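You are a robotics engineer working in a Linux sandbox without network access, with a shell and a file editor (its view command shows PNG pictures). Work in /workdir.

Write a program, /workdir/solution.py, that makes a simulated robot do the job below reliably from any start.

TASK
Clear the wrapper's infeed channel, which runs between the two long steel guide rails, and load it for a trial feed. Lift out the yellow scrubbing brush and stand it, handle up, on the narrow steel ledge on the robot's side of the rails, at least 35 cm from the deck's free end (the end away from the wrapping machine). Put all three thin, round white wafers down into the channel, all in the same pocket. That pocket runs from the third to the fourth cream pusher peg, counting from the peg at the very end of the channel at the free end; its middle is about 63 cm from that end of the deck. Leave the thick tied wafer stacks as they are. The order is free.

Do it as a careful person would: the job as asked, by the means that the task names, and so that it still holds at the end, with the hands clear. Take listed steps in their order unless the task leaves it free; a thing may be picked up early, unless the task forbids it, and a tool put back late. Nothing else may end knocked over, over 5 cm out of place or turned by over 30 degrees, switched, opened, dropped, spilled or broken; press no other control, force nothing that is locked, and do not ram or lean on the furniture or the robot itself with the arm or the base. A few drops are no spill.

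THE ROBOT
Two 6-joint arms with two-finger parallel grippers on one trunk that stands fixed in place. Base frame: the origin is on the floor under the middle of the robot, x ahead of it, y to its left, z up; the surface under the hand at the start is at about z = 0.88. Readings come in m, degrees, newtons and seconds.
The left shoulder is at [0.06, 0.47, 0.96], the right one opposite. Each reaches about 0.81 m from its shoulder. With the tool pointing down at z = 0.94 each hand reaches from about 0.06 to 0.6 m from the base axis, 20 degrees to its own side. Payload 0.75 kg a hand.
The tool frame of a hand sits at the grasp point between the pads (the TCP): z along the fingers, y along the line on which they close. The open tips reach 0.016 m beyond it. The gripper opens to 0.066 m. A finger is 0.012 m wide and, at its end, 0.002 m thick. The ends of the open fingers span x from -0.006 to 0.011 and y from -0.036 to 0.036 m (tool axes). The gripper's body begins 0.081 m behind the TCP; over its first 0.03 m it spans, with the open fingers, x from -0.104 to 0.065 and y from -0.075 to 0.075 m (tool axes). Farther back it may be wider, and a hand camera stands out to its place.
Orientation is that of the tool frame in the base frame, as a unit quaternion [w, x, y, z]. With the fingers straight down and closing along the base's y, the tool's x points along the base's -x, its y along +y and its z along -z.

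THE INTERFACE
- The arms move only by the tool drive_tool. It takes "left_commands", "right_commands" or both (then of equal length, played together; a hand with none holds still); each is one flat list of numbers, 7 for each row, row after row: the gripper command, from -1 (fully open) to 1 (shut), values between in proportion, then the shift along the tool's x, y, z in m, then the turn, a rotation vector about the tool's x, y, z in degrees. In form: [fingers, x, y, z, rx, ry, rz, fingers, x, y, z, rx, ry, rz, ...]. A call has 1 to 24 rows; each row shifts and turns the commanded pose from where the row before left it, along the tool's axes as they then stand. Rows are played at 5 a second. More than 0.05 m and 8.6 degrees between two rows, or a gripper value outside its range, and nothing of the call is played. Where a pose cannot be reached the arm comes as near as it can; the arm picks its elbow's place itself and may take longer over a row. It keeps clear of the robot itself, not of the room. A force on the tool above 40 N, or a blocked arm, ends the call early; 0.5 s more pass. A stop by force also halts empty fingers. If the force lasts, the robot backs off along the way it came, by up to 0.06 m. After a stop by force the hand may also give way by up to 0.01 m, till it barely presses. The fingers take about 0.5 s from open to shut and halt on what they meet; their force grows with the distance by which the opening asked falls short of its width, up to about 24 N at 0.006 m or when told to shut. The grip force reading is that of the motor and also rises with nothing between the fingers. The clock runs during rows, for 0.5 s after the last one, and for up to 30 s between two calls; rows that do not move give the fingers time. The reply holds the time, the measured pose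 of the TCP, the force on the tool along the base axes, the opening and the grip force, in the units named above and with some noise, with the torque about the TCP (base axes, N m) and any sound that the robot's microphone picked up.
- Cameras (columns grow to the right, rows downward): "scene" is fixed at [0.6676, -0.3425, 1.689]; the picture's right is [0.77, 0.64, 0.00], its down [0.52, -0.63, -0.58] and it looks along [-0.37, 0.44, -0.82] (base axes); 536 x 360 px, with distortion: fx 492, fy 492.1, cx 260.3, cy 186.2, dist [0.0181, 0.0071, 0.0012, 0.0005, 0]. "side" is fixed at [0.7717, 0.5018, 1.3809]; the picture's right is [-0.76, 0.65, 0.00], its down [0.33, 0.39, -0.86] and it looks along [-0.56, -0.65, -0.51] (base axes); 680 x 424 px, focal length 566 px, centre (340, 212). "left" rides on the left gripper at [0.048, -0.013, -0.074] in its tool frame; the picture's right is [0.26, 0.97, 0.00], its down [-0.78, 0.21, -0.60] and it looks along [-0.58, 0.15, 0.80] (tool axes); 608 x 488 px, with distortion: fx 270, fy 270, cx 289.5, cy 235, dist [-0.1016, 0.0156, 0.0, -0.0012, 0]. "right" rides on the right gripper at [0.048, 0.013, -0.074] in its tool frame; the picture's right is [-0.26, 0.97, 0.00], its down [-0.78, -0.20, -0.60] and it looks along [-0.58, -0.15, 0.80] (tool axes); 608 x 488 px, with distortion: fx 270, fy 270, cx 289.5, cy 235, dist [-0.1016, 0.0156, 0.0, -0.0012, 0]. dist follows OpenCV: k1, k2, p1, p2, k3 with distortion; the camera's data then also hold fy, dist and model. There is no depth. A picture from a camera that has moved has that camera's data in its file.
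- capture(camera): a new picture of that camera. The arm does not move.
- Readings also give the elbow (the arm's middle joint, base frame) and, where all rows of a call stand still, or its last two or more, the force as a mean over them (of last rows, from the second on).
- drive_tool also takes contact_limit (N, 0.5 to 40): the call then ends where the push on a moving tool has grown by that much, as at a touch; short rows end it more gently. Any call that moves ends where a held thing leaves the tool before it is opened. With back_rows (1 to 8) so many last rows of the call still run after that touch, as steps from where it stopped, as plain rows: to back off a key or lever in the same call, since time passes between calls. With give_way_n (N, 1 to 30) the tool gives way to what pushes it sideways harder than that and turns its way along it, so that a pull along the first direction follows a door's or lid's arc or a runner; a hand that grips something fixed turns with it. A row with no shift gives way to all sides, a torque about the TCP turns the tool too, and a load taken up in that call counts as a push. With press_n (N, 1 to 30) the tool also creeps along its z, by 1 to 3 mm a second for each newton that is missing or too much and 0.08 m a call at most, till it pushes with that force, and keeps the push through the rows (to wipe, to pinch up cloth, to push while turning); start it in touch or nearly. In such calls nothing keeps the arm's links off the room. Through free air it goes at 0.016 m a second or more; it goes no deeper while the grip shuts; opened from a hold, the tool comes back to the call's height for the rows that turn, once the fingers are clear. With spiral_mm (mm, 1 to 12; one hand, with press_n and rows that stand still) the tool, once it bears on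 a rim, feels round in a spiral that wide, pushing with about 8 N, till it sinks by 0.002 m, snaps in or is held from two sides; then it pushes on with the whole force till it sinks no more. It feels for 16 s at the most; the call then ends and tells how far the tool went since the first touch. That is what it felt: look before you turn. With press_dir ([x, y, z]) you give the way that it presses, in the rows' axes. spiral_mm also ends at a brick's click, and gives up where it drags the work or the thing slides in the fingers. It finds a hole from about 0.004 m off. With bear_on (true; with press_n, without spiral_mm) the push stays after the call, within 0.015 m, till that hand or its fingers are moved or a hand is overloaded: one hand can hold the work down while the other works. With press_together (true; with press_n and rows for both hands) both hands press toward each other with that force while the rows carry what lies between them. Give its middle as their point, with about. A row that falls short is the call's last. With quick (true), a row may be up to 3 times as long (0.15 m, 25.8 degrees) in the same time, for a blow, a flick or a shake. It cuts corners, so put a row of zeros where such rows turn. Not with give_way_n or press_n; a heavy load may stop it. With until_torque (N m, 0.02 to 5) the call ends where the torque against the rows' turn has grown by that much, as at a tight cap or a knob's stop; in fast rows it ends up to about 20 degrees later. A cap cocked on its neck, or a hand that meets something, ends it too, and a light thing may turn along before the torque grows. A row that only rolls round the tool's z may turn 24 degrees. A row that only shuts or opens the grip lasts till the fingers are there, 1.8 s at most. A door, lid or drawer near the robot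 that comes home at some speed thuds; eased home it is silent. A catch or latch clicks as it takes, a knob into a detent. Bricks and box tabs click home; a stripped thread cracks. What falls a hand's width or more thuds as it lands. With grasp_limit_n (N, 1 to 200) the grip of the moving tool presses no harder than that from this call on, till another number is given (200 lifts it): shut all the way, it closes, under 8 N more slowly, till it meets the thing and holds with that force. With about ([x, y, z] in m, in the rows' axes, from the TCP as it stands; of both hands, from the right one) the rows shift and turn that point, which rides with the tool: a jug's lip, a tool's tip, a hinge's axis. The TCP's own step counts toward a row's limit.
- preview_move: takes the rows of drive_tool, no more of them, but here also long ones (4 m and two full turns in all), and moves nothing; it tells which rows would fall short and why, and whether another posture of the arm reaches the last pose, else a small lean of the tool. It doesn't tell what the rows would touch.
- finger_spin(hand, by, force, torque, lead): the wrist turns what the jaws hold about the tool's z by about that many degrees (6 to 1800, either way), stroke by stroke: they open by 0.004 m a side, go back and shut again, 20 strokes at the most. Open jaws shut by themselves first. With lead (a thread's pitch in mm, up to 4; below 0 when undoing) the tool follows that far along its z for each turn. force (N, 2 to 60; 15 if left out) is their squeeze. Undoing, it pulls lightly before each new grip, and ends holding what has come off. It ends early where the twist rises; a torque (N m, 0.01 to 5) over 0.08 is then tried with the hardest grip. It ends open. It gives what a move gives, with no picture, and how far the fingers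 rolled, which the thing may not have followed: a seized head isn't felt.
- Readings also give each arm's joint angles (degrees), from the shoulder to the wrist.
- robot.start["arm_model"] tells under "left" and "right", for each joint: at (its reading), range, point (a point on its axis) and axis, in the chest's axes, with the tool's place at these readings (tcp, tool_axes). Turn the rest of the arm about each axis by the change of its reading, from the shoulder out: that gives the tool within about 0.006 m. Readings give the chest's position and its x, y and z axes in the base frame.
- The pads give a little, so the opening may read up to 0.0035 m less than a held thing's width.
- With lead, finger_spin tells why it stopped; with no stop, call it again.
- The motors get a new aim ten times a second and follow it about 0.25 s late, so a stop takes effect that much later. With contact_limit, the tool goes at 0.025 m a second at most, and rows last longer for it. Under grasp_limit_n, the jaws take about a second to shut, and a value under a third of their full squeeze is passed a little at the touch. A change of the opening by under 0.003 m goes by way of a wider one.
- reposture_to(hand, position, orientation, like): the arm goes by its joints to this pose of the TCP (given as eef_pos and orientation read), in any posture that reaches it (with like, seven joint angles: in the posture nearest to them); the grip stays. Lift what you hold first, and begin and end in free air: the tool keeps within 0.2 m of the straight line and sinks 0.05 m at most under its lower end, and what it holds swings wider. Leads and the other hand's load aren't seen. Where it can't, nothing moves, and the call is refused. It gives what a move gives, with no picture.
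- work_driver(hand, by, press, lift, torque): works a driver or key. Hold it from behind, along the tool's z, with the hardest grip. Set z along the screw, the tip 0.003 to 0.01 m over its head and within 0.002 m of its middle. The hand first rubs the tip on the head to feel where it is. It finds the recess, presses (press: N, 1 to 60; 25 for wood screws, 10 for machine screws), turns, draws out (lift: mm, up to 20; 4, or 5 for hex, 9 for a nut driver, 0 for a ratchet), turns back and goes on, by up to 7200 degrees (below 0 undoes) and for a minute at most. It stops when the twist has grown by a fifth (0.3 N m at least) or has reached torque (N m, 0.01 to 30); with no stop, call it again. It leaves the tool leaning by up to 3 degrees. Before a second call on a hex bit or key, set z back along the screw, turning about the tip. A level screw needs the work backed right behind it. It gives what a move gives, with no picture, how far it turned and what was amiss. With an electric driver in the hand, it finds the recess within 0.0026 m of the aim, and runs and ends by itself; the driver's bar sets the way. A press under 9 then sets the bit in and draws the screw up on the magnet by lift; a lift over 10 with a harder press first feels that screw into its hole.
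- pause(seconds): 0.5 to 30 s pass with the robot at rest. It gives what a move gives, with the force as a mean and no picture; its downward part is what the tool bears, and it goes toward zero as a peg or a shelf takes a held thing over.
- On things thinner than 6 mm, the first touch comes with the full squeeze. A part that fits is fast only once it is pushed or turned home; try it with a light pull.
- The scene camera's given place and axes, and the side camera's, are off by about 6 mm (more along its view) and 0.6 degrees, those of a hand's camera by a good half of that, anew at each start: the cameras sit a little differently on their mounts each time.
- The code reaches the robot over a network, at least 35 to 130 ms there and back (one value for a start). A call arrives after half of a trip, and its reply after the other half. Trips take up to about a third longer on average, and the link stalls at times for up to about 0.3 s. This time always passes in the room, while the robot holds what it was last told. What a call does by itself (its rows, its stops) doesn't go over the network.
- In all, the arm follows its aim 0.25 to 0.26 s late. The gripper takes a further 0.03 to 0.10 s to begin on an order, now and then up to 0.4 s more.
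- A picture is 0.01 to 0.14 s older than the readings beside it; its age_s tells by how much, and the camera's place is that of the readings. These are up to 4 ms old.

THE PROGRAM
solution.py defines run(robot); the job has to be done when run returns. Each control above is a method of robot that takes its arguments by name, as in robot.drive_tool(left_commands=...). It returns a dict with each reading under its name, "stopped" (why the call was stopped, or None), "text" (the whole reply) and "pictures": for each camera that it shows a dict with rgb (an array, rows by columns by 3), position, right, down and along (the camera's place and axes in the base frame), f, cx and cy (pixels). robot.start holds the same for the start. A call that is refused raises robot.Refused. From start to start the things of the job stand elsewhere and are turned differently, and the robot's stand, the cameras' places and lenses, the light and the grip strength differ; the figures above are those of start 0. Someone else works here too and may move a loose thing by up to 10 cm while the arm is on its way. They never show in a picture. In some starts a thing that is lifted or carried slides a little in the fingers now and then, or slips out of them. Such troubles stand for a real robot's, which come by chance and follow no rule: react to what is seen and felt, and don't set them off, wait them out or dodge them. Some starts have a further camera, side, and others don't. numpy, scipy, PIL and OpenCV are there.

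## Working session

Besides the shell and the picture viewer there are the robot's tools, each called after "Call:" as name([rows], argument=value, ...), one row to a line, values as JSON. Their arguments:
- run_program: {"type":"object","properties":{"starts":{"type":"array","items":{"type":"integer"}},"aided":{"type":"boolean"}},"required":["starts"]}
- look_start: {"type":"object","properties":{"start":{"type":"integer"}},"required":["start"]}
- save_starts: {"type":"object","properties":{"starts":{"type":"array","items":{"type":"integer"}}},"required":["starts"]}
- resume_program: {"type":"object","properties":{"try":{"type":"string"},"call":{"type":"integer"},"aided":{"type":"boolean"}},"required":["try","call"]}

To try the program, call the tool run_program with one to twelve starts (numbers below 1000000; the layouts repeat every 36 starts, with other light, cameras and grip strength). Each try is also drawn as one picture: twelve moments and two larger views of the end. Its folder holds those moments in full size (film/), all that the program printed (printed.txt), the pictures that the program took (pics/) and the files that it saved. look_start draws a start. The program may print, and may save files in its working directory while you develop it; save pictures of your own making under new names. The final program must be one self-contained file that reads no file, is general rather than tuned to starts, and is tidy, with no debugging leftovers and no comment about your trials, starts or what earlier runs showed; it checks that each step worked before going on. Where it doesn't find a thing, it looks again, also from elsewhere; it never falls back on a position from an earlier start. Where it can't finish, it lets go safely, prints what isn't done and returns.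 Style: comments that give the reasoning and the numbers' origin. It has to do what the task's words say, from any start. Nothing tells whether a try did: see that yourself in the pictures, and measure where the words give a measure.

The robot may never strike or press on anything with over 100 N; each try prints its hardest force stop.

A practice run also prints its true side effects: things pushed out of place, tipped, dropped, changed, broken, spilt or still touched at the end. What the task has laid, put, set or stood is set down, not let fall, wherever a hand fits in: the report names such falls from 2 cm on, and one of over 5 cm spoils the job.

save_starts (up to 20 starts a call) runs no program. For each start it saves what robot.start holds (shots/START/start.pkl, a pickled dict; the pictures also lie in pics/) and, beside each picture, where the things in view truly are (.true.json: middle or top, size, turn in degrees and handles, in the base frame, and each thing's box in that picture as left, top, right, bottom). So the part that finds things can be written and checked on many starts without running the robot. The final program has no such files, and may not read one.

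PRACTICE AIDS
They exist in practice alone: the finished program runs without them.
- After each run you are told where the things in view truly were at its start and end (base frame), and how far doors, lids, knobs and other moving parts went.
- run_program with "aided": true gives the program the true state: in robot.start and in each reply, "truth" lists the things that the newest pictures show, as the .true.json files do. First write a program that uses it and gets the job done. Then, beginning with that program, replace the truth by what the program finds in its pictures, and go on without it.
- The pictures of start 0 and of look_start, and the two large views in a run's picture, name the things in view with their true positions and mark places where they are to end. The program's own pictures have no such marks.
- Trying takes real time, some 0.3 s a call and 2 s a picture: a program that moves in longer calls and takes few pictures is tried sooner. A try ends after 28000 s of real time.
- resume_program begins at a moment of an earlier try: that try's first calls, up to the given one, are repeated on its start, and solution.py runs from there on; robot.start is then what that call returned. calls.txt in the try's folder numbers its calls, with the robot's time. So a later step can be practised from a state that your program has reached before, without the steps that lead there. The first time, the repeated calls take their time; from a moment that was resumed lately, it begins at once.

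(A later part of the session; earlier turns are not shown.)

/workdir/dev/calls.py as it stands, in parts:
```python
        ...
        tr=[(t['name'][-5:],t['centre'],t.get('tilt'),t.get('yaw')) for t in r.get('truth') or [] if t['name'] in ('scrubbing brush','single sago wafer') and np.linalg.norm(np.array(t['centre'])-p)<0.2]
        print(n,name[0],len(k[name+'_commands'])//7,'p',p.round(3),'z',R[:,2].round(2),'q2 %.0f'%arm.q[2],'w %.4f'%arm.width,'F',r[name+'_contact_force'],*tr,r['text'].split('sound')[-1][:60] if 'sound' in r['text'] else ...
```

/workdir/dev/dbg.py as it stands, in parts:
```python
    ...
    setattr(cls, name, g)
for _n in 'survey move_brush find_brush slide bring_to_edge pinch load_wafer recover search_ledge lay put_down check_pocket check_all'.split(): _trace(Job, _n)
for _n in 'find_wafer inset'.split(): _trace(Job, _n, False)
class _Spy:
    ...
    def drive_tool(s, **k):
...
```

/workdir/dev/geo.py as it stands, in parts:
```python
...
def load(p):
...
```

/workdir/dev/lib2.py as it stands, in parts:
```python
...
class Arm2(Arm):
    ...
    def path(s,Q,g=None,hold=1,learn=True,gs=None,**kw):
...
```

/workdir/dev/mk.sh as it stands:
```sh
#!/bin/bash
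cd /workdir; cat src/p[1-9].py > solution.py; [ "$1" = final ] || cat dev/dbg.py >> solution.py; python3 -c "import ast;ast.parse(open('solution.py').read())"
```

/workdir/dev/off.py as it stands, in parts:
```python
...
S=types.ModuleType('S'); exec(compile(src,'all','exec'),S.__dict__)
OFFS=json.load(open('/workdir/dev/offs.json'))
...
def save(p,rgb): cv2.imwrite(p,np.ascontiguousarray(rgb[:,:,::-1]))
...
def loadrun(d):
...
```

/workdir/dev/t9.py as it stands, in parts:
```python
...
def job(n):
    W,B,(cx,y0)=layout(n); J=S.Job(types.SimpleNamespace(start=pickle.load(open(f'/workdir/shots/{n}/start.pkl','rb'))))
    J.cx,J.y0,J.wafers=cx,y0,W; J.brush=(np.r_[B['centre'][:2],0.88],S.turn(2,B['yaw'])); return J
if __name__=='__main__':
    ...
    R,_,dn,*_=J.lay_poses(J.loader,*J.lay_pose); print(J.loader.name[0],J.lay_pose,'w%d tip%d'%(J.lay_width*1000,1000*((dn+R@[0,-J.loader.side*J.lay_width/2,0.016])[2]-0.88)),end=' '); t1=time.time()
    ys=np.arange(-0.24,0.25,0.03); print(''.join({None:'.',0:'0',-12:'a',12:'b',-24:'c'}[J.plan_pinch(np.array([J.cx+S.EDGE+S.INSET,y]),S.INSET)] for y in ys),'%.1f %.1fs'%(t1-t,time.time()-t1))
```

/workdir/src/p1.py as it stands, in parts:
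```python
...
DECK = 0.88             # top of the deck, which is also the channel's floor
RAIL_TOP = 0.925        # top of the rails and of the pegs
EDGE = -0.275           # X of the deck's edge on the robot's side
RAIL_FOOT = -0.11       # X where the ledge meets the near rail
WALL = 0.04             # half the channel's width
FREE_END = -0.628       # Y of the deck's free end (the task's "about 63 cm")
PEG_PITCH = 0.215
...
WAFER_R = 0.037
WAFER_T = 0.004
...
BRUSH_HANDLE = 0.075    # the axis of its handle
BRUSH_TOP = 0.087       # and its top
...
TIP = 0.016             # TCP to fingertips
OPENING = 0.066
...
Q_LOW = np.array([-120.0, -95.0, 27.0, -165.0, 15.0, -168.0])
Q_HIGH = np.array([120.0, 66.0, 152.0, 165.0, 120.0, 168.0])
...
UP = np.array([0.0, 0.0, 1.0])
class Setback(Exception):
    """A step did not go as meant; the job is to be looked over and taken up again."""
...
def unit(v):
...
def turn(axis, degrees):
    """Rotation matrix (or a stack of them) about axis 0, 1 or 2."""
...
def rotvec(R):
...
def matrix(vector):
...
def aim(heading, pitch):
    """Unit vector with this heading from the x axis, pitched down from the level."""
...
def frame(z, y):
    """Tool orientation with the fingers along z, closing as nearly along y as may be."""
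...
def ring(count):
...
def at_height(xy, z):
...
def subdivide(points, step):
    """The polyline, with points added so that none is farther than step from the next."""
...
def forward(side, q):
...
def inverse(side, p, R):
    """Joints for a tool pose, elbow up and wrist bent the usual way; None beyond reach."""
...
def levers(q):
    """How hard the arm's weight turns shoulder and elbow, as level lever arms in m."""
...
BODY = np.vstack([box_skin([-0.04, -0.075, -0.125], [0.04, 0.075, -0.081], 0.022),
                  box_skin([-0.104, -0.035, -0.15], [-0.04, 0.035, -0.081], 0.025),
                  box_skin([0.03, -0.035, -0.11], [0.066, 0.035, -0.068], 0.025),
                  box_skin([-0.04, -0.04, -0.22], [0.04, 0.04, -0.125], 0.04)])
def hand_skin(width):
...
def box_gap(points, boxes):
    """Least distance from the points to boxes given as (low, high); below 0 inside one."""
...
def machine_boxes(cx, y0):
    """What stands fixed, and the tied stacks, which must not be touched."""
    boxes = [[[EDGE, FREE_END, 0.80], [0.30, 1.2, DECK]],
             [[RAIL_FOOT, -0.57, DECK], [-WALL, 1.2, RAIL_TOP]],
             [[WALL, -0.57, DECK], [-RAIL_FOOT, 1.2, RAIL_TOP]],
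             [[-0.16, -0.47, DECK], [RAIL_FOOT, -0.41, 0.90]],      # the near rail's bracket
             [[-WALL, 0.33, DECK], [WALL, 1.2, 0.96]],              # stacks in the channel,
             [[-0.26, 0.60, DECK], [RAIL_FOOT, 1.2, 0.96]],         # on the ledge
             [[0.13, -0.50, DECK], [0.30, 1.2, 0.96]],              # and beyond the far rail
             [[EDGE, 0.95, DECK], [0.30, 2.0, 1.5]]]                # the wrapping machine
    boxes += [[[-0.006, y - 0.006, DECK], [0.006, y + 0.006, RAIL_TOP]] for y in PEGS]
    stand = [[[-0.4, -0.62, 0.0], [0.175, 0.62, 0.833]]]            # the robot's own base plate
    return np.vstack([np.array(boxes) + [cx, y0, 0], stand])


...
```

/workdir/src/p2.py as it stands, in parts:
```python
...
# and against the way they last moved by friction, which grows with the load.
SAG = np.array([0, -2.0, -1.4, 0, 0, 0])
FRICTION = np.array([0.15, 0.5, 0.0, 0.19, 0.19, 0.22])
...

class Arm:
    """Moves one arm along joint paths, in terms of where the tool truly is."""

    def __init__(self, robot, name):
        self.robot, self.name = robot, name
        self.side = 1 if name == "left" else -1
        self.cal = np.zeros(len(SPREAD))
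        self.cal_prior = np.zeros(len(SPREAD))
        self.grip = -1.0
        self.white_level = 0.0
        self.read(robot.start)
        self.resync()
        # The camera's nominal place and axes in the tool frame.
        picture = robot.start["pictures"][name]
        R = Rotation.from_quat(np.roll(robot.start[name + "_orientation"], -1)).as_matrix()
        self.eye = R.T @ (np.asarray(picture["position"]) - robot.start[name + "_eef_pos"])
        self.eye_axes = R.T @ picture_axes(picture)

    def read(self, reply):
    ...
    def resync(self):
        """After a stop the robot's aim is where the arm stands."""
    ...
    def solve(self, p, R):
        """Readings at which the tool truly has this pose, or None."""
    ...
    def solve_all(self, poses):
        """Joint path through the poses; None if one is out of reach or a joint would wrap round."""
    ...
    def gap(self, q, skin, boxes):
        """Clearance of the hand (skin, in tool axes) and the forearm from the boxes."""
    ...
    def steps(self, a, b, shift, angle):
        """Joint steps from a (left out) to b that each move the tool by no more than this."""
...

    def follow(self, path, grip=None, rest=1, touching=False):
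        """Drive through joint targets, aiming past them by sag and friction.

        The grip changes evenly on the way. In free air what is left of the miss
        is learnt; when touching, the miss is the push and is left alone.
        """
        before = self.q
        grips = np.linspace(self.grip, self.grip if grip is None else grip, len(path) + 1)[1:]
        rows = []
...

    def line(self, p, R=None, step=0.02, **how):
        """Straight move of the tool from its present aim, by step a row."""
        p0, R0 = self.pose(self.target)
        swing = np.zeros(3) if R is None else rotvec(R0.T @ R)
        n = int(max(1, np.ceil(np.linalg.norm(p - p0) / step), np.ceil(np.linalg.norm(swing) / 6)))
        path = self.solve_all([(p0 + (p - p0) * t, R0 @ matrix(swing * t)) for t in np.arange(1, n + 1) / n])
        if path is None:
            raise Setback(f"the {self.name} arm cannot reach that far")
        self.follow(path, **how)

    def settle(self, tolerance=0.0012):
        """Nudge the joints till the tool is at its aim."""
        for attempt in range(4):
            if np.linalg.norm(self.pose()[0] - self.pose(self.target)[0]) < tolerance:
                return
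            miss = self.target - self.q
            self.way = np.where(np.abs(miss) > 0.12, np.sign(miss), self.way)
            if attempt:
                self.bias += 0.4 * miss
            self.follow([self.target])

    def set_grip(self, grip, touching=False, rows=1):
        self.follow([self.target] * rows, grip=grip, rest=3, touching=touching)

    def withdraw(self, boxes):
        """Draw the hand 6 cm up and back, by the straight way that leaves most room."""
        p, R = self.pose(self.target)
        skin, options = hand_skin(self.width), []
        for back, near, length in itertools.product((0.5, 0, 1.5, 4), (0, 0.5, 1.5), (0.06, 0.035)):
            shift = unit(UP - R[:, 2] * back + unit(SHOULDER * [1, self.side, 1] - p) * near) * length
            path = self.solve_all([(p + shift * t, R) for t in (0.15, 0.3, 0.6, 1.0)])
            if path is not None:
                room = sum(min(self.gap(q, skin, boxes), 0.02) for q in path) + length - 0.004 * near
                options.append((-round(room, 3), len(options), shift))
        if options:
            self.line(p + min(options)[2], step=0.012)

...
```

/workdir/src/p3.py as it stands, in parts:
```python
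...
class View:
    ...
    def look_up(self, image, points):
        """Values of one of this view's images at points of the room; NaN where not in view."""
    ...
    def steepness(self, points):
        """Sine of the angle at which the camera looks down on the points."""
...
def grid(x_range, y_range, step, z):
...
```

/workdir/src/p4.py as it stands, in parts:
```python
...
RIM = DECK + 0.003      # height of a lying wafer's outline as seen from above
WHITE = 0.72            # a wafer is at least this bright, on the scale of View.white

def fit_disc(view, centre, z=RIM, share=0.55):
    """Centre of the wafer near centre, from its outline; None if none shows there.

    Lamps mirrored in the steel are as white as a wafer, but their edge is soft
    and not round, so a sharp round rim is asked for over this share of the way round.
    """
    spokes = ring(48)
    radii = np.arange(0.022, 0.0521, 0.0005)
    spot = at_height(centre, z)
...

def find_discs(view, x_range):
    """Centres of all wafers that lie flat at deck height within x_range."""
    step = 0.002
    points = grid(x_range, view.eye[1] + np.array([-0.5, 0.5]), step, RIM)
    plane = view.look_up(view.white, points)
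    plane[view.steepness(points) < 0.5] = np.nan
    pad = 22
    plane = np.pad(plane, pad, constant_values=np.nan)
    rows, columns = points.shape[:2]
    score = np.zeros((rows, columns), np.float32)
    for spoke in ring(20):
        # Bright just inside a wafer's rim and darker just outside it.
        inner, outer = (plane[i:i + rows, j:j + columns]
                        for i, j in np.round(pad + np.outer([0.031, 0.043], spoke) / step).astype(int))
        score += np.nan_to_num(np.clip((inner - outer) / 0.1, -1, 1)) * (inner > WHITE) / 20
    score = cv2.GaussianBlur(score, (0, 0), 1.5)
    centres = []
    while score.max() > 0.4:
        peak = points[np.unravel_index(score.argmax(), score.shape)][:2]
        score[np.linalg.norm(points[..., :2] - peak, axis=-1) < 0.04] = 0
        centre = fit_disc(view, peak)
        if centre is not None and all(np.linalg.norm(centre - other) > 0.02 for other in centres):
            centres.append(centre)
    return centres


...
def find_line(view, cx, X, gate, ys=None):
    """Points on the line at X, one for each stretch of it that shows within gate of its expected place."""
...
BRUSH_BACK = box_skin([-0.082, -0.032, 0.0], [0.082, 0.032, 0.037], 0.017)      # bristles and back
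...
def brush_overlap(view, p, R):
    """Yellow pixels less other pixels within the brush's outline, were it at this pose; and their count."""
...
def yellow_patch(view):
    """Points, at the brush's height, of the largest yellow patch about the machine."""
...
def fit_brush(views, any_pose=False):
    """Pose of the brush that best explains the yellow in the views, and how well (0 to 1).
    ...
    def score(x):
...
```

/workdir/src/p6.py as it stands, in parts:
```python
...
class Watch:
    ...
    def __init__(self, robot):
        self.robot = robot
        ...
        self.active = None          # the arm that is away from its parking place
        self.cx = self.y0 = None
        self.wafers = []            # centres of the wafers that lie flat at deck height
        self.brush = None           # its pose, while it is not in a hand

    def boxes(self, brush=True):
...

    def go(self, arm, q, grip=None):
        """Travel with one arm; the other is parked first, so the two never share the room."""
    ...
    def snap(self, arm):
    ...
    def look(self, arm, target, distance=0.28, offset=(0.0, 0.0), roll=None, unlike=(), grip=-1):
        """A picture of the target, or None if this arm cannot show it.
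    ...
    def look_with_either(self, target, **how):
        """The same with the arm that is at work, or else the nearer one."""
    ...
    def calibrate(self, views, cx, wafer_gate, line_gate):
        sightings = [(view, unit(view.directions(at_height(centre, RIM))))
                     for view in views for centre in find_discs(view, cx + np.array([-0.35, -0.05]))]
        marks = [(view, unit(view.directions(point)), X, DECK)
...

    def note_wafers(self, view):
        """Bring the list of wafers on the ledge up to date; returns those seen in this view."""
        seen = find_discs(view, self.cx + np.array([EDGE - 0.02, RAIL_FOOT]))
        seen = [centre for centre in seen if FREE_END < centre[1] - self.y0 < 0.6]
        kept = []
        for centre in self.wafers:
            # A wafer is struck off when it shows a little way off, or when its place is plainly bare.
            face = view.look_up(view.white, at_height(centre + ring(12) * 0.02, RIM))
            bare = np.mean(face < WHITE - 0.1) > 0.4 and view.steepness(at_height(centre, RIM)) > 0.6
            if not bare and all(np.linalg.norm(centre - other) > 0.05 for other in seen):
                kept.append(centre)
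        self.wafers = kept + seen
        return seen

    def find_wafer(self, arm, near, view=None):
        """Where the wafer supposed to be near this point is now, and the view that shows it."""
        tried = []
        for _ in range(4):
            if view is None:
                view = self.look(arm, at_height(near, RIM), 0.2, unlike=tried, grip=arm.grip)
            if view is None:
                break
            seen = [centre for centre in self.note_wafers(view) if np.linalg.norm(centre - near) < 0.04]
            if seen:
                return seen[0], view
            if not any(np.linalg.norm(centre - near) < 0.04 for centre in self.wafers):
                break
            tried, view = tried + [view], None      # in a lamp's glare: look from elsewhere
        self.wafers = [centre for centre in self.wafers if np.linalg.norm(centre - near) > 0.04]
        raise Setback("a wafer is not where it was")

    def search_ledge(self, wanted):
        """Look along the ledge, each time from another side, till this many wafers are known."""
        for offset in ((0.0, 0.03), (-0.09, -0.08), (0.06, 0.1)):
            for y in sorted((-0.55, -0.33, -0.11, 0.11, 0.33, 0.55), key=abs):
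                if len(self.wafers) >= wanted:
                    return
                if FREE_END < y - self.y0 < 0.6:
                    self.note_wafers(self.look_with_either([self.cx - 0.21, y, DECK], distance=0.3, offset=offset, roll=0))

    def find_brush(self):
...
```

Call:
resume_program(try="013_start32", call=57, aided=true)

```text
start 32: the program ran to its end; ended at 108 s after 12 calls; force stops 3, the hardest at 40 N; side effects: brush tipped; brush is still touched; picture: runs/014_start32/film.png
truly, at the start (base frame, m): scrubbing brush middle [0.65, 0.122, 0.922], turned 90.0 degrees; rear ledge top [0.455, 0.42, 0.88], turned 90.0 degrees; single sago wafer middle [0.444, 0.203, 0.882], turned 101.0 degrees; tail feed pocket top [0.65, 0.127, 0.88], turned 90.0 degrees; single sago wafer middle [0.403, -0.028, 0.882], turned -88.0 degrees; single sago wafer middle [0.5, -0.078, 0.882], turned 102.0 degrees; chain pusher middle [0.65, 0.235, 0.882], slid to -0.0 (shut -0.104, open 0.004); chain pusher middle [0.65, 0.02, 0.882], slid to -0.0 (shut -0.104, open 0.004)
truly, at the end (base frame, m): scrubbing brush middle [0.572, 0.236, 0.964], turned 78.0 degrees; single sago wafer middle [0.444, 0.203, 0.882], turned 101.0 degrees; tail feed pocket top [0.65, 0.127, 0.88], turned 90.0 degrees; single sago wafer middle [0.403, -0.028, 0.882], turned -88.0 degrees; single sago wafer middle [0.5, -0.078, 0.882], turned 102.0 degrees; chain pusher middle [0.65, 0.235, 0.882], slid to -0.0 (shut -0.104, open 0.004); chain carrier middle [0.646, 0.235, 0.794], slid to 0.0 (shut -0.675, open 1.438); chain carrier middle [0.646, 0.138, 0.794], slid to 0.0 (shut -0.578, open 1.534); chain carrier middle [0.646, 0.353, 0.794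], slid to 0.0 (shut -0.793, open 1.32); chain pusher middle [0.65, 0.02, 0.882], slid to -0.0 (shut -0.104, open 0.004); chain pusher middle [0.65, 0.45, 0.882], slid to -0.0 (shut -0.104, open 0.004); chain carrier middle [0.646, 0.02, 0.794], slid to 0.0 (shut -0.46, open 1.653); chain carrier middle [0.646, 0.45, 0.794], slid to 0.0 (shut -0.89, open 1.223); fanned tied wafer stack middle [0.65, 0.504, 0.916], turned 90.0 degrees; sliding guide rail middle [0.723, 0.487, 0.903], slid to 0.0 (shut 0.0, open 0.03); long tied wafer stack middle [0.85, 0.08, 0.917], turned 102.0 degrees
truly, parts that move: chain pusher slides from -104 (shut) to 4 (open) mm: -0 at the start, -0 to -0 on the way, -0 at the end; sliding guide rail slides from 0 (shut) to 30 (open) mm: 0 at the start, 0 to 0 on the way, 0 at the end; chain carrier slides from -890 (shut) to 1223 (open) mm: 0 at the start, 0 to 0 on the way, 0 at the end; chain carrier slides from -793 (shut) to 1320 (open) mm: 0 at the start, 0 to 0 on the way, 0 at the end; chain carrier slides from -675 (shut) to 1438 (open) mm: 0 at the start, 0 to 0 on the way, 0 at the end; chain carrier slides from -578 (shut) to 1534 (open) mm: 0 at the start, 0 to 0 on the way, 0 at the end; chain carrier slides from -460 (shut) to 1653 (open) mm: 0 at the start, 0 to 0 on the way, 0 at the end; chain pusher slides from -95 (shut) to 13 (open) mm: -0 at the start, -0 to -0 on the way, -0 at the end
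0 [0.6534, 0.126, 0.9806] 0.0248 [([0.648, 0.121, 0.935], 2, 90.0)]
2 [0.6513, 0.1258, 1.0001] 0.0248 [([0.647, 0.122, 0.955], 2, 89.0)]
4 [0.6508, 0.1248, 1.0265] 0.0248 [([0.648, 0.12, 0.981], 2, 89.0)]
6 [0.64, 0.1287, 1.0097] 0.025 [([0.638, 0.122, 0.964], 4, 87.0)]
8 [0.6332, 0.1346, 0.9975] 0.0248 [([0.638, 0.128, 0.956], 16, 86.0)]
10 [0.6189, 0.1453, 0.9777] 0.0232 [([0.631, 0.138, 0.945], 36, 86.0)]
12 [0.5928, 0.152, 0.9551] 0.0207 [([0.615, 0.146, 0.938], 66, 88.0)]
14 [0.5541, 0.1448, 0.9539] 0.0138 [([0.576, 0.139, 0.964], 113, 77.0)]
16 [0.5547, 0.1616, 0.9525] 0.0137 [([0.575, 0.155, 0.964], 115, 76.0)]
18 [0.5545, 0.169, 0.952] 0.0138 [([0.574, 0.162, 0.964], 116, 76.0)]
20 [0.5518, 0.2061, 0.9524] 0.0138 [([0.572, 0.2, 0.964], 115, 78.0)]
22 [0.5519, 0.2426, 0.9523] 0.0137 [([0.572, 0.236, 0.964], 115, 78.0)]
```

```bash
cd /workdir; cat > dev/t11.py <<'E'
import sys; sys.path.insert(0,'/workdir/dev')
from off import *
from scipy.spatial.transform import Rotation as Ro
def series(d):
    st,views,log=pickle.load(open(d+'/log.pkl','rb')); out=[]
    pose={}
    for name,side in(('left',1),('right',-1)):
        q=np.delete(st[name+'_joint angles'],2); pose[name]=list(S.forward(side,q+S.SAG*S.levers(q)))
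    last={n:np.delete(st[n+'_joint angles'],2) for n in pose}
    for n,k,r in log:
        name=[x for x in k if x.endswith('commands')][0].split('_')[0]; side=1 if name=='left' else -1
        p,R=pose[name]; qs=[S.inverse(side,p,R)]
        for row in np.reshape(k[name+'_commands'],(-1,7)):
            p=p+R@row[1:4]; R=R@S.matrix(row[4:]); qs.append(S.inverse(side,p,R))
        q=np.delete(r[name+'_joint angles'],2)
        if r['stopped']: p,R=S.forward(side,q+S.SAG*S.levers(q))
        pose[name]=[p,R]; out.append(dict(n=n,name=name,side=side,qs=np.array(qs),q=q,before=last[name],r=r,rest=not np.any(row[1:]))); last[name]=q
    return out
if __name__=='__main__':
    np.set_printoptions(precision=2)
    for e in series('/workdir/runs/'+sys.argv[1]):
        if int(sys.argv[2])<=e['n']<=int(sys.argv[3]): print(e['n'],'sent',e['qs'][-1][:3],'moved',(e['qs'][-1]-e['qs'][0])[:3],'got-sent',e['q']-e['qs'][-1],'lev',S.levers(e['q'])[1:3])
        if e['n']==58: print(e['qs'][:14])
E
python3 dev/t11.py 013_start32 48 62
```

```text
48 sent [13.99 38.03 54.24] moved [6.13 6.41 0.73] got-sent [-0.29  1.07 -0.34 -0.7   0.61  0.74] lev [0.68 0.33]
49 sent [16.41 39.76 54.69] moved [2.43 1.73 0.45] got-sent [-0.41  0.84  0.11 -0.59  0.39  0.35] lev [0.7  0.33]
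51 sent [18.16 44.33 51.52] moved [ 1.75  4.57 -3.17] got-sent [-0.36  0.27  1.08 -0.63  0.29  0.08] lev [0.72 0.33]
52 sent [18.16 44.66 51.48] moved [ 0.    0.32 -0.04] got-sent [-0.26  0.34  0.62 -0.49  0.08 -0.05] lev [0.72 0.34]
53 sent [18.12 44.8  52.92] moved [-0.04  0.14  1.44] got-sent [-0.22  0.4   0.58 -0.26  0.01 -0.25] lev [0.72 0.33]
54 sent [18.09 44.77 50.95] moved [-0.04 -0.02 -1.97] got-sent [-0.19  0.73  0.55 -0.36  0.46 -0.34] lev [0.72 0.34]
55 sent [18.05 41.98 52.98] moved [-0.04 -2.79  2.04] got-sent [-0.25  3.42 -0.08 -0.45  0.39 -0.45] lev [0.72 0.33]
56 sent [19.63 48.86 46.09] moved [ 1.58  6.88 -6.89] got-sent [-0.23  0.64  0.91 -0.23 -0.05 -0.36] lev [0.74 0.34]
57 sent [19.62 48.93 46.01] moved [-0.01  0.07 -0.08] got-sent [-0.22  1.07 -0.11 -0.76  0.18  0.22] lev [0.74 0.34]
58 sent [ 11.9    8.31 110.6 ] moved [ -7.73 -40.62  64.59] got-sent [ 0.    2.49  0.1  -0.14 -0.45 -0.04] lev [0.46 0.29]
[[  19.62   48.93   46.01   53.06   52.72 -101.72]
 [  19.62   46.05   44.79   52.16   54.17 -100.19]
 [  19.62   45.74   43.41   51.28   55.29  -98.65]
 [  19.62   45.52   41.85   50.4    56.49  -97.07]
 [  19.62   45.41   40.08   49.53   57.78  -95.45]
 [  19.62   45.71   38.07   48.66   59.17  -93.78]
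 [  19.62   48.09   35.75   47.8    60.69  -92.04]
 [  20.22   39.89   47.68   50.14   56.38  -96.29]
 [  20.85   35.43   56.     51.81   53.43  -99.19]
 [  21.52   31.6    62.99   53.33   50.99 -101.6 ]
 [  22.23   28.16   69.14   54.77   48.85 -103.7 ]
 [  22.98   25.     74.7    56.14   46.92 -105.56]
 [  23.79   22.03   79.79   57.45   45.15 -107.22]
 [  24.65   19.21   84.53   58.72   43.49 -108.7 ]]
59 sent [-14.99  12.   111.21] moved [-26.89   3.69   0.61] got-sent [ 0.09  0.2  -0.31 -0.25  0.36 -0.39] lev [0.44 0.26]
60 sent [-15.01  12.11 111.31] moved [-0.02  0.11  0.1 ] got-sent [ 0.11  0.09 -0.31  0.53  0.1  -0.83] lev [0.44 0.26]
61 sent [-15.02  12.18 111.33] moved [-0.01  0.07  0.03] got-sent [ 0.02  0.02 -0.23  0.75 -0.45 -0.78] lev [0.44 0.26]
62 sent [-14.99  12.26 111.32] moved [ 0.03  0.07 -0.01] got-sent [-0.01 -0.06 -0.22  0.96 -0.42 -0.7 ] lev [0.44 0.26]
```

```bash
cd /workdir; cat > dev/t12.py <<'E'
import sys; sys.path.insert(0,'/workdir/dev')
from t11 import *
np.set_printoptions(precision=2)
D=[]
for d in sorted(glob.glob('/workdir/runs/013_*')):
    for e in series(d):
        if e['r']['stopped'] or not e['rest']: continue
        p,R=S.forward(e['side'],e['q'])
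        if p[2]<0.935 or 0.01<e['r'][e['name']+'_grip_width']<0.03: continue
        qs=e['qs']; 
        if any(q is None for q in qs): continue
        for j in range(6):
            dq=np.diff(qs[:,j]); dq=dq[np.abs(dq)>1e-6]
            if not len(dq): continue
            s=np.sign(dq[-1]); k=len(dq)-1
            while k>0 and dq[k-1]*s>0: k-=1
            run=abs(dq[k:].sum())
            if run>(6 if j in(1,2) else 3) and abs(e['q'][j]-e['before'][j])>1: D.append((int(d.split('start')[1]),e['side'],j,s,S.levers(e['q'])[j],e['q'][j]-qs[-1,j],abs(dq[-1]),e['q'][2]))
D=np.array(D); np.save('/tmp/D.npy',D)
for j in range(6):
    for s in (1,-1):
        d=D[(D[:,2]==j)&(D[:,3]==s)]; print('joint',j,'dir',s,len(d),'mean %.2f sd %.2f'%(d[:,5].mean(),d[:,5].std()))
        if j in(1,2):
            for lo in np.arange(0,0.8,0.1) if j==1 else np.arange(0.1,0.4,0.05):
                m=d[(d[:,4]>lo)&(d[:,4]<lo+(0.1 if j==1 else 0.05))]
                if len(m): print('    lev %.2f n %3d mean %.2f sd %.2f  slow %.2f fast %.2f'%(lo,len(m),m[:,5].mean(),m[:,5].std(),np.nan_to_num(m[m[:,6]<1.5,5].mean()) if (m[:,6]<1.5).any() else 0,m[m[:,6]>=1.5,5].mean() if (m[:,6]>=1.5).any() else 0))
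for n in np.unique(D[:,0]):
  for side in (1,-1):
    s='%2d %2d '%(n,side)
    for j in (0,1,2,3,4,5):
        d=D[(D[:,0]==n)&(D[:,1]==side)&(D[:,2]==j)]
        if len(d)<12: continue
        lv=d[:,4]; model=-S.SAG[j]*lv; fr=S.FRICTION[j]+S.LOAD_FRICTION[j]*np.abs(lv)
        A=np.column_stack([model if j in(1,2) else np.ones(len(d)),-d[:,3]*fr]); x=np.linalg.lstsq(A,d[:,5],rcond=None)[0]
        s+=' | j%d sag %.2f fr %.2f sd %.2f'%(j,x[0],x[1],(A@x-d[:,5]).std())
    if len(s)>10: print(s)
E
python3 dev/t12.py
```

```text
joint 0 dir 1 294 mean -0.15 sd 0.16
joint 0 dir -1 197 mean 0.23 sd 0.24
joint 1 dir 1 253 mean 0.25 sd 0.45
    lev 0.30 n  19 mean 0.00 sd 0.24  slow 0.29 fast -0.03
    lev 0.40 n  21 mean 0.20 sd 0.26  slow 0.18 fast 0.21
    lev 0.50 n  67 mean 0.14 sd 0.34  slow 0.13 fast 0.15
    lev 0.60 n 106 mean 0.28 sd 0.46  slow 0.43 fast 0.22
    lev 0.70 n  40 mean 0.47 sd 0.58  slow 0.56 fast 0.39
joint 1 dir -1 156 mean 2.05 sd 0.61
    lev 0.10 n   1 mean 1.19 sd 0.00  slow 0.00 fast 1.19
    lev 0.20 n  47 mean 1.36 sd 0.27  slow 1.58 fast 1.34
    lev 0.30 n  22 mean 1.89 sd 0.21  slow 1.78 fast 2.01
    lev 0.40 n  29 mean 2.27 sd 0.24  slow 2.26 fast 2.28
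    lev 0.50 n  35 mean 2.40 sd 0.28  slow 2.40 fast 2.41
    lev 0.60 n  15 mean 2.80 sd 0.34  slow 2.73 fast 2.90
    lev 0.70 n   7 mean 3.16 sd 0.22  slow 3.19 fast 2.94
joint 2 dir 1 190 mean 0.01 sd 0.47
    lev 0.15 n   1 mean -0.23 sd 0.00  slow -0.23 fast 0.00
    lev 0.20 n  16 mean -0.23 sd 0.28  slow -0.31 fast -0.20
    lev 0.25 n  88 mean -0.01 sd 0.41  slow 0.07 fast -0.03
    lev 0.30 n  85 mean 0.08 sd 0.54  slow 0.15 fast -0.01
joint 2 dir -1 235 mean 1.05 sd 0.85
    lev 0.25 n 102 mean 1.06 sd 0.82  slow 0.79 fast 1.10
    lev 0.30 n 133 mean 1.04 sd 0.87  slow 1.00 fast 1.05
joint 3 dir 1 192 mean -0.29 sd 0.20
joint 3 dir -1 216 mean 0.21 sd 0.32
joint 4 dir 1 309 mean -0.31 sd 0.42
joint 4 dir -1 215 mean 0.21 sd 0.41
joint 5 dir 1 314 mean -0.20 sd 0.29
joint 5 dir -1 216 mean 0.17 sd 0.28
 1  1  | j0 sag 0.18 fr 1.76 sd 0.27 | j1 sag 1.38 fr 1.17 sd 0.32 | j2 sag 0.05 fr 0.69 sd 0.55 | j3 sag -0.04 fr 1.32 sd 0.42 | j4 sag 0.12 fr 0.88 sd 0.39 | j5 sag 0.11 fr 0.62 sd 0.41
 1 -1  | j0 sag 0.02 fr 1.14 sd 0.16 | j4 sag 0.08 fr 1.55 sd 0.22 | j5 sag 0.01 fr 1.13 sd 0.16
 2  1  | j5 sag -0.06 fr 1.10 sd 0.15
 2 -1  | j0 sag -0.00 fr 1.03 sd 0.10 | j1 sag 1.25 fr 1.07 sd 0.16 | j2 sag 1.40 fr 1.04 sd 0.28 | j3 sag 0.00 fr 1.38 sd 0.23 | j4 sag -0.04 fr 1.49 sd 0.22 | j5 sag -0.01 fr 0.92 sd 0.20
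 3  1  | j0 sag 0.11 fr 1.30 sd 0.15 | j1 sag 1.15 fr 1.12 sd 0.55 | j2 sag 1.00 fr 0.69 sd 0.78 | j3 sag -0.05 fr 1.63 sd 0.27 | j4 sag -0.08 fr 1.07 sd 0.54 | j5 sag -0.08 fr 0.32 sd 0.37
 5 -1  | j0 sag -0.02 fr 1.36 sd 0.12 | j1 sag 1.25 fr 1.08 sd 0.35 | j2 sag 1.13 fr 0.96 sd 0.68 | j3 sag -0.02 fr 1.33 sd 0.28 | j4 sag 0.04 fr 0.91 sd 0.40 | j5 sag -0.10 fr 0.83 sd 0.25
 8 -1  | j0 sag 0.00 fr 0.80 sd 0.17 | j1 sag 0.87 fr 1.09 sd 0.36 | j2 sag 2.74 fr 1.89 sd 0.76 | j3 sag -0.03 fr 1.18 sd 0.26 | j4 sag -0.31 fr 0.93 sd 0.50 | j5 sag -0.06 fr 0.41 sd 0.35
13 -1  | j0 sag -0.03 fr 1.37 sd 0.18 | j1 sag 1.28 fr 1.06 sd 0.32 | j2 sag 0.94 fr 1.45 sd 0.63 | j3 sag -0.03 fr 1.34 sd 0.23 | j4 sag -0.09 fr 1.23 sd 0.38 | j5 sag -0.05 fr 1.03 sd 0.27
14  1  | j0 sag -0.08 fr 1.05 sd 0.14 | j1 sag 1.30 fr 1.09 sd 0.26 | j2 sag 0.96 fr 0.68 sd 0.42 | j3 sag -0.10 fr 1.66 sd 0.25 | j4 sag -0.03 fr 1.45 sd 0.31 | j5 sag -0.14 fr 0.61 sd 0.23
14 -1  | j0 sag 0.16 fr 1.55 sd 0.13 | j1 sag 1.31 fr 1.20 sd 0.22 | j2 sag 1.23 fr 1.14 sd 0.43 | j3 sag -0.13 fr 1.10 sd 0.20 | j4 sag 0.01 fr 1.25 sd 0.30 | j5 sag 0.07 fr 1.13 sd 0.14
17  1  | j0 sag -0.07 fr 1.21 sd 0.12 | j1 sag 1.17 fr 1.09 sd 0.22 | j2 sag 1.40 fr 0.84 sd 0.35 | j3 sag -0.04 fr 1.55 sd 0.30 | j4 sag -0.08 fr 1.16 sd 0.27 | j5 sag -0.05 fr 0.87 sd 0.23
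20  1  | j0 sag -0.03 fr 0.99 sd 0.05 | j5 sag -0.10 fr 0.44 sd 0.08
20 -1  | j0 sag 0.02 fr 1.10 sd 0.12 | j1 sag 1.46 fr 1.01 sd 0.25 | j2 sag -0.54 fr 0.77 sd 0.46 | j3 sag 0.07 fr 1.33 sd 0.30 | j4 sag 0.15 fr 1.82 sd 0.29 | j5 sag 0.12 fr 0.65 sd 0.26
29  1  | j0 sag -0.03 fr 0.88 sd 0.17 | j3 sag 0.01 fr 0.73 sd 0.15 | j5 sag -0.01 fr 1.42 sd 0.21
29 -1  | j0 sag 0.17 fr 1.51 sd 0.24 | j1 sag 1.05 fr 1.25 sd 0.31 | j2 sag 1.36 fr 1.53 sd 0.59 | j3 sag -0.06 fr 1.64 sd 0.24 | j4 sag -0.05 fr 1.32 sd 0.42 | j5 sag 0.04 fr 1.37 sd 0.30
32  1  | j0 sag -0.06 fr 1.40 sd 0.17 | j1 sag 1.37 fr 1.16 sd 0.26 | j2 sag 0.98 fr 1.05 sd 0.49 | j3 sag -0.07 fr 1.32 sd 0.33 | j4 sag 0.03 fr 1.03 sd 0.32 | j5 sag -0.08 fr 0.78 sd 0.21
34  1  | j0 sag 0.17 fr 1.56 sd 0.20 | j1 sag 1.16 fr 1.26 sd 0.42 | j2 sag 2.58 fr 1.49 sd 0.80 | j3 sag -0.11 fr 1.19 sd 0.28 | j4 sag -0.34 fr 2.03 sd 0.48 | j5 sag 0.07 fr 0.95 sd 0.34
```

```bash
cd /workdir; cat > dev/held.py <<'E'
import sys; sys.path.insert(0,'/workdir/dev')
from off import *
np.set_printoptions(precision=0)
for d in sorted(glob.glob('/workdir/runs/%s_*'%sys.argv[1])):
    J,V,log=loadrun(d); n0=int(d.split('start')[1]); off=np.r_[J.cx-OFFS[str(n0%36)][0],J.y0-OFFS[str(n0%36)][1],0]
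    s='%s off %s '%(d[-8:],off[:2]*1000); prev=None; fmax=0
    for n,k,r in log:
        name=[x for x in k if x.endswith('commands')][0].split('_')[0]; arm=J.left if name=='left' else J.right; arm.read(r); p,R=arm.pose()
        fmax=max(fmax,np.linalg.norm(r[name+'_contact_force']))
        if 0.002<arm.width<0.006 and k[name+'_commands'][-7]==1:
            tr=[np.array(t['centre'])+off for t in r.get('truth') or [] if t['name']=='single sago wafer' and t.get('tilt',0)>8]
            if tr:
                h=R.T@(min(tr,key=lambda c:np.linalg.norm(c-p))-p)*1000
                if prev is None or np.linalg.norm(h-prev)>3.5: s+=' %d:%s'%(n,h); prev=h
        else:
            if prev is not None: s+=' |'
            prev=None
    print(s.replace('.','').replace('  ',' '),'Fmax %.0f'%fmax)
E
python3 dev/held.py 013
```

```text
3_start1 off [ 2 -1] 88:[-4 -0 40] | 164:[-4 -2 33] 167:[-4 2 32] | 199:[-4 -2 36] 200:[-2 0 41] | Fmax 34
_start13 off [4 2] 100:[ 0 -0 37] | 132:[-0 1 39] | 164:[-2 -0 35] | Fmax 32
_start14 off [-2 4] 108:[ 1 1 38] 112:[-1 -2 37] | 140:[ 3 -0 38] 147:[-0 -2 36] | 208:[-1 1 33] | Fmax 32
_start17 off [-2 -1] 94:[-3 0 36] | 126:[-3 0 36] | 170:[-2 1 33] | Fmax 32
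3_start2 off [3 1] 95:[-2 -1 39] | 138:[-0 -1 39] 139:[-1 2 37] | 163:[ 0 -1 39] 164:[ 0 3 39] | Fmax 33
_start20 off [-0 -0] 88:[-1 1 38] 90:[-4 -1 37] | 118:[ 1 0 38] 121:[-3 -1 37] | 153:[ 1 -0 37] | Fmax 34
_start29 off [11 -0] 103:[-1 -0 37] | 131:[-2 -1 37] | 158:[-2 -1 38] | Fmax 38
3_start3 off [0 1] 112:[-3 -0 35] 113:[-2 3 36] | 144:[-3 1 38] | 179:[-4 1 39] 182:[-2 4 40] | Fmax 33
_start32 off [ 1 -0] 92:[-4 1 34] 93:[-3 -3 40] 94:[-3 2 37] | 135:[-2 -6 39] 136:[-1 -3 45] 137:[-2 2 40] | 170:[-2 3 36] 171:[ 1 -4 44] 172:[-1 2 39] | Fmax 35
_start34 off [-0 -1] 90:[-1 -0 40] 93:[-3 -1 44] | 145:[-3 1 37] 148:[-4 -0 41] 152:[-3 -1 45] | 196:[-3 1 36] 197:[-3 -0 44] 198:[-2 -1 48] | Fmax 39
3_start5 off [ 4 -2] 101:[-2 -2 37] 105:[-2 -2 40] | 142:[ 0 -1 38] 143:[ 0 -2 43] 144:[-1 -2 50] | 175:[-0 -2 36] | Fmax 37
3_start8 off [-4 1] 113:[-3 -1 36] 118:[-5 -1 40] | 146:[-2 -0 36] 148:[-2 -1 40] | 177:[-3 -0 36] 178:[-4 -0 42] | Fmax 34
```

```bash
cd /workdir; cp -r src src_v1; python3 - <<'E'
s=open('src/p2.py').read()
a=s.index("SAG = np.array"); b=s.index("class Arm")
s=s[:a]+'''SAG = np.array([0, -2.5, -1.7, 0, 0, 0])
FRICTION = np.array([0.19, 0.45, 0.0, 0.25, 0.25, 0.19])
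LOAD_FRICTION = np.array([0, 1.25, 1.6, 0, 0, 0])


'''+s[b:]
a=s.index("    def follow(self"); b=s.index("    def line(self")
s=s[:a]+'''    def overshoot(self, q):
        """The aim at which the joints come to rest at q."""
        lever = levers(q)
        return q + SAG * lever + self.bias + self.way * (FRICTION + LOAD_FRICTION * np.abs(lever))

    def follow(self, path, grip=None, rest=1, touching=False):
        """Drive through joint targets, aiming past them by sag and friction.

        The grip changes evenly on the way. In free air what is left of the miss
        is learnt; when touching, the miss is the push and is left alone.
        """
        before, sent = self.q, [self.sent]
        grips = np.linspace(self.grip, self.grip if grip is None else grip, len(path) + 1)[1:]
        rows = []
        for q, self.grip in zip(path, grips):
            way, self.way = self.way, np.clip(self.way + (q - self.target) * 10, -1, 1)
            # A joint that turns back stands still till its slack is taken up, and the tool
            # would dip by centimetres meanwhile; so the slack is taken up first.
            turns_back = np.abs(self.way - way)[1:3].max() > 1 and np.abs(q - self.target)[1:3].max() > 1.5
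            for stage in [self.target] * int(turns_back) + [q]:
                for step in self.steps(sent[-1], self.overshoot(stage), 0.049, 8.5):    # a row's limits
                    (p0, R0), (p1, R1) = forward(self.side, sent[-1]), forward(self.side, step)
                    rows.append([self.grip, *(R0.T @ (p1 - p0)), *rotvec(R0.T @ R1)])
                    sent.append(step)
            self.target = q
        rows += [[self.grip, 0, 0, 0, 0, 0, 0]] * rest
        for first in range(0, len(rows), 24):
            commands = [float(v) for row in rows[first:first + 24] for v in row]
            try:
                reply = self.robot.drive_tool(**{self.name + "_commands": commands})
            except self.robot.Refused as refusal:
                self.target = self.q.copy()
                raise Setback(f"the {self.name} arm refused a move: {refusal}") from refusal
            self.read(reply)
            self.sent = sent[min(first + 24, len(sent) - 1)]
            if reply["stopped"]:
                self.resync()
                raise Setback(f"the {self.name} arm {reply['stopped']}")
        if not touching:
            miss = self.target - self.q
            if np.abs(miss).max() > 8:
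                self.target = self.q.copy()
                raise Setback(f"the {self.name} arm fell short of its aim")
            self.bias += 0.5 * miss * ((np.abs(self.q - before) > 0.25) & (np.abs(self.way) > 0.99))

'''+s[b:]
a=s.index("    def settle(self"); b=s.index("    def set_grip(self")
s=s[:a]+'''    def settle(self, tolerance=0.0015):
        """Nudge the first three joints till the tool is at its aim."""
        for _ in range(3):
            p = self.pose()[0]
            miss = self.pose(self.target)[0] - p
            if np.linalg.norm(miss) < tolerance:
                return
            slopes = (self.pose(self.q + np.eye(6)[:3])[0] - p).T
            # Damped by 1 mm a degree: along a stretched arm a small miss would take a large turn.
            nudge = np.r_[np.linalg.solve(slopes.T @ slopes + 1e-6 * np.eye(3), slopes.T @ miss), 0, 0, 0]
            nudge[np.abs(nudge) < 0.08] = 0
            self.way = np.where(nudge, np.sign(nudge), self.way)
            self.bias += 0.8 * nudge - self.learnt * (nudge != 0)
            self.learnt = self.learnt * (nudge == 0)
            self.follow([self.target], touching=True)

'''+s[b:]
open('src/p2.py','w').write(s)
E
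grep -n "bias" src/p*.py
```

```text
src/p2.py:48:        self.bias = np.zeros(6)
src/p2.py:97:        return q + SAG * lever + self.bias + self.way * (FRICTION + LOAD_FRICTION * np.abs(lever))
src/p2.py:137:            self.bias += 0.5 * miss * ((np.abs(self.q - before) > 0.25) & (np.abs(self.way) > 0.99))
src/p2.py:161:            self.bias += 0.8 * nudge - self.learnt * (nudge != 0)
```

```bash
cd /workdir; python3 - <<'E'
s=open('src/p2.py').read()
s=s.replace('''            self.way = np.where(nudge, np.sign(nudge), self.way)
            self.bias += 0.8 * nudge - self.learnt * (nudge != 0)
            self.learnt = self.learnt * (nudge == 0)
''','''            self.bias += self.sent - self.overshoot(self.target) + 0.9 * nudge
            self.way = np.where(nudge, np.sign(nudge), self.way)
''')
s=s.replace("        self.grip = -1.0\n","        self.grip = -1.0\n        self.load = None            # points on the thing in hand, in tool axes\n")
open('src/p2.py','w').write(s)

s=open('src/p1.py').read()
s=s.replace("""             [[-WALL, 0.33, DECK]""","""             [[RAIL_FOOT, 0.12, RAIL_TOP], [-0.085, 0.15, 0.931]],  # a crumb on that rail
             [[-WALL, 0.33, DECK]""")
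open('src/p1.py','w').write(s)

s=open('src/p4.py').read()
s=s.replace('def fit_disc(view, centre, z=RIM, share=0.55):','def fit_disc(view, centre, z, share):')
s=s.replace('''def find_discs(view, x_range):
    """Centres of all wafers that lie flat at deck height within x_range."""''','''def find_discs(view, x_range, z=RIM, share=0.55):
    """Centres of all wafers that lie flat with their outline at height z, within x_range."""''')
s=s.replace('''    points = grid(x_range, view.eye[1] + np.array([-0.5, 0.5]), step, RIM)
    plane = view.look_up(view.white, points)
    plane[view.steepness(points) < 0.5] = np.nan
    pad = 22
    plane = np.pad(plane, pad, constant_values=np.nan)
    rows, columns = points.shape[:2]
''','''    pad = 22                # cells round the centres' range, for the rims
    points = grid(x_range + np.array([-pad, pad]) * step, view.eye[1] + np.array([-0.54, 0.54]), step, z)
    plane = view.look_up(view.white, points)
    plane[view.steepness(points) < 0.5] = np.nan
    points = points[pad:-pad, pad:-pad]
    rows, columns = points.shape[:2]
''')
s=s.replace("while score.max() > 0.4:","while score.max() > share - 0.15:").replace("centre = fit_disc(view, peak)","centre = fit_disc(view, peak, z, share)")
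open('src/p4.py','w').write(s)

s=open('src/p6.py').read()
s=s.replace("cx + np.array([-0.35, -0.05]))]","cx + np.array([-0.32, -0.08]))]")
s=s.replace("self.wafers = []            # centres of the wafers that lie flat at deck height","self.wafers = []            # centres of the wafers that lie flat on the ledge or the near rail")
s=s.replace('''    def go(self, arm''','''    def surface(self, centre):
        """Height of what a wafer lies on, and x of that surface's edge on the robot's side."""
        if centre[0] - self.cx > RAIL_FOOT - 0.015:
            return RAIL_TOP, self.cx + RAIL_FOOT
        return DECK, self.cx + EDGE

    def on_wafer(self, centre, offsets=0.0):
        """A lying wafer's centre, or points offset from it, at the height of its outline."""
        return at_height(centre + offsets, self.surface(centre)[0] + RIM - DECK)

    def go(self, arm''')
a=s.index("    def note_wafers(self")
s=s[:a]+'''    def note_wafers(self, view):
        """Bring the list of wafers up to date; returns those seen in this view."""
        seen = [centre for level, X in ((DECK, [EDGE - 0.005, RAIL_FOOT - 0.03]), (RAIL_TOP, [RAIL_FOOT, -WALL]))
                for centre in find_discs(view, self.cx + np.array(X), level + RIM - DECK)
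                if FREE_END < centre[1] - self.y0 < 0.6 and self.surface(centre)[0] == level]
        kept = []
        for centre in self.wafers:
            # A wafer is struck off when it shows a little way off, or when its place is plainly bare.
            face = view.look_up(view.white, self.on_wafer(centre, ring(12) * 0.02))
            bare = np.mean(face < WHITE - 0.1) > 0.4 and view.steepness(self.on_wafer(centre)) > 0.6
            if not bare and all(np.linalg.norm(centre - other) > 0.05 for other in seen):
                kept.append(centre)
        self.wafers = kept + seen
        return seen

    def forget_wafer(self, near):
        self.wafers = [centre for centre in self.wafers if np.linalg.norm(centre - near) > 0.04]

    def find_wafer(self, arm, near, view=None):
        """Where the wafer supposed to be near this point is now, and the view that shows it."""
        tried = []
        for _ in range(4):
            if view is None:
                view = self.look(arm, self.on_wafer(near), 0.2, unlike=tried, grip=arm.grip)
            if view is None:
                break
            seen = [centre for centre in self.note_wafers(view) if np.linalg.norm(centre - near) < 0.04]
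            if seen:
                return seen[0], view
            if not any(np.linalg.norm(centre - near) < 0.04 for centre in self.wafers):
                break
            tried, view = tried + [view], None      # in a lamp's glare: look from elsewhere
        self.forget_wafer(near)
        raise Setback("a wafer is not where it was")

    def search_ledge(self, wanted, sides=3):
        """Look along the ledge and the near rail, each time from another side, till this many wafers are known."""
        for offset in ((0.0, 0.03), (-0.09, -0.08), (0.06, 0.1))[:sides]:
            for y in sorted((-0.55, -0.33, -0.11, 0.11, 0.33, 0.55), key=lambda y: abs(y + 0.01) + 0.5 * (y > 0)):
                if len(self.wafers) >= wanted:
                    return
                if FREE_END < y - self.y0 < 0.6:
                    self.note_wafers(self.look_with_either([self.cx - 0.19, y, DECK], distance=0.3, offset=offset, roll=0))

    def find_in_pocket(self, count):
        """Centre of the uppermost of count wafers in the pocket, if it lies flat there; else None."""
        tried = []
        for _ in range(3):
            view = self.look_with_either([self.cx, self.y0, DECK], distance=0.24, unlike=tried)
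            self.note_wafers(view)
            # Part of its rim is hidden by the near rail or lies against the wafers beneath.
            for centre in find_discs(view, self.cx + np.array([-0.008, 0.008]), RIM + WAFER_T * (count - 1), 0.4):
                if abs(centre[1] - self.y0) < PEG_PITCH / 2 - 0.03 and abs(centre[0] - self.cx) < 0.012:
                    return centre
            tried.append(view)
        return None

    def find_brush(self):
        """Make sure that the brush is where it was; else find it, and measure it from two sides."""
        places = [] if self.brush is None else [self.brush[0][:2]]
        places += [[self.cx + X, self.y0 + Y] for Y in (0.0, -0.25, 0.25, 0.45, -0.5) for X in (0.0, -0.19)]
        for place in places:
            view = self.look_with_either(at_height(place, RAIL_TOP), distance=0.3, roll=0)
            if self.brush_measured:
                match, count = brush_overlap(view, *self.brush)
                if count > 2000 and match > 0.75 * count:
                    return
            self.brush_measured = False
            patch = yellow_patch(view)
            if patch is None:
                continue
            views = []
            for _ in range(3):
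                views.append(self.look_with_either(patch.mean(axis=0), distance=0.26, unlike=views))
                p, R, quality = fit_brush(views)
                if len(views) > 1 and quality > 0.7:
                    break
            else:
                p, R, quality = fit_brush(views, any_pose=True)
            if quality > 0.6:
                self.brush, self.brush_measured = (p, R), True
                return
        raise Setback("the brush was not found")
'''
s=s.replace("self.brush = None           # its pose, while it is not in a hand","self.brush = None           # its pose, while it is not in a hand\n        self.brush_measured = False     # whether that pose was seen, or is only supposed")
open('src/p6.py','w').write(s)
E
cat > src/p7.py <<'E'


# --------------------------------------------------------------------------
# The brush
# --------------------------------------------------------------------------

BRUSH_X = -0.168        # where the brush is stood: its back is 26 mm from the rail
BRUSH_MIN_Y = FREE_END + 0.35 + 0.082       # from here on all of it is over 35 cm from the free end
OUTER_LANE = -0.25      # a wafer here rests well on the deck and passes the standing brush


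def grip_for(width):
    return 1 - 2 * width / OPENING


def clear_path(arm, poses, skin, boxes, margin):
    """Joint path through the poses if all are within reach, with some to spare, and clear by margin."""
    path = arm.solve_all(poses)
    if (path is not None and all(Q_LOW[2] + 4 < q[2] < Q_HIGH[2] - 3 and q[4] > 22 for q in path)
            and all(arm.gap(q, skin, boxes) >= margin for q in path)):
        return path
    return None


class BrushWork(Watch):
    """Lifts the brush by its handle and stands it on the ledge."""

    def brush_stands(self):
        if not self.brush_measured:
            return False
        p, R = self.brush
        footprint = (p + BRUSH_BACK @ R.T)[:, :2] - [self.cx, self.y0]
        return (R[2, 2] > 0.98 and abs(p[2] - DECK) < 0.01 and footprint[:, 1].min() > FREE_END + 0.352
                and EDGE + 0.04 < p[0] - self.cx < RAIL_FOOT - 0.03)

    def in_brush_way(self, y):
        """The wafers that lie where the brush would stand at y."""
        return [w for w in self.wafers if abs(w[1] - y) < 0.082 + WAFER_R + 0.015
                and OUTER_LANE + 0.007 < w[0] - self.cx < RAIL_FOOT - 0.015]

    def brush_spots(self):
        """Places along the ledge, best first: free of wafers, and away from the pocket and the loading."""
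        def cost(y):
            busy = np.clip(y, min(self.y0, 0) - 0.03, max(self.y0, 0) + 0.03)
            behind = sum((w[1] - y) * (y - busy) > 0 for w in self.wafers)
            return (len(self.in_brush_way(y)) + 0.3 * behind
                    + 80 * max(0.0, 0.25 - abs(y - busy)) ** 2 + abs(y - self.y0))
        return sorted(self.y0 + np.arange(BRUSH_MIN_Y + 0.025, 0.46, 0.02), key=cost)

    def brush_route(self, y):
        """Poses of the brush from where it is to its place: over the rail, then low along the ledge."""
        p, R = self.brush
        heading = np.degrees(np.arctan2(R[1, 0], R[0, 0]))
        upright = turn(2, np.copysign(90, heading))
        on_ledge = p[0] - self.cx < RAIL_FOOT - 0.02 and R[2, 2] > 0.95
        high = p[2] + 0.022 if on_ledge else max(RAIL_TOP + 0.022, p[2] + 0.02)
        x = self.cx + BRUSH_X
        lift = [(point, R) for point in subdivide([p, at_height(p, high)], 0.012)[1:]]
        swing = rotvec(upright @ R.T)
        across = np.linspace(0, 1, int(max(abs(x - p[0]) / 0.016, np.linalg.norm(swing) / 5)) + 2)[1:]
        lift += [(np.array([p[0] + (x - p[0]) * t, p[1], high]), matrix(swing * t) @ R) for t in across]
        low = DECK + 0.022
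        rest = subdivide([[x, p[1], high], [x, p[1] + (y - p[1]) * 0.15, low], [x, y, low], [x, y, DECK + 0.008]], 0.018)
        return lift + [(point, upright) for point in rest[1:]]

    def plan_brush(self, arm, y):
        """A grip on the handle with which this arm can take the brush to y: (grip pose, hover joints, path)."""
        p, R = self.brush
        route, boxes = self.brush_route(y), self.boxes(brush=False)
        handle = p + R[:, 2] * BRUSH_HANDLE
        along = R[:, 0] * np.sign(R[1, 0])
        across = unit(np.cross(along, UP))
        # The jaws close across the handle; the tool may lean along it and a little across it.
        leans = itertools.product((0, 15, -15, 30, -30, 42, -42, 52, -52), (0, 12, 24, 34), (1, -1))
        for a, b, flip in sorted(leans, key=lambda lean: abs(lean[0]) + 1.5 * lean[1]):
            z = unit(along * np.tan(np.radians(a)) + across * np.tan(np.radians(b)) - UP)
            tool = frame(z, flip * np.cross(z, along))
            hover = handle - z * 0.05 + UP * 0.02
            inside_p, inside_R = R.T @ (handle - p), R.T @ tool
            poses = [(hover, tool), (handle, tool)] + [(bp + bR @ inside_p, bR @ inside_R) for bp, bR in route]
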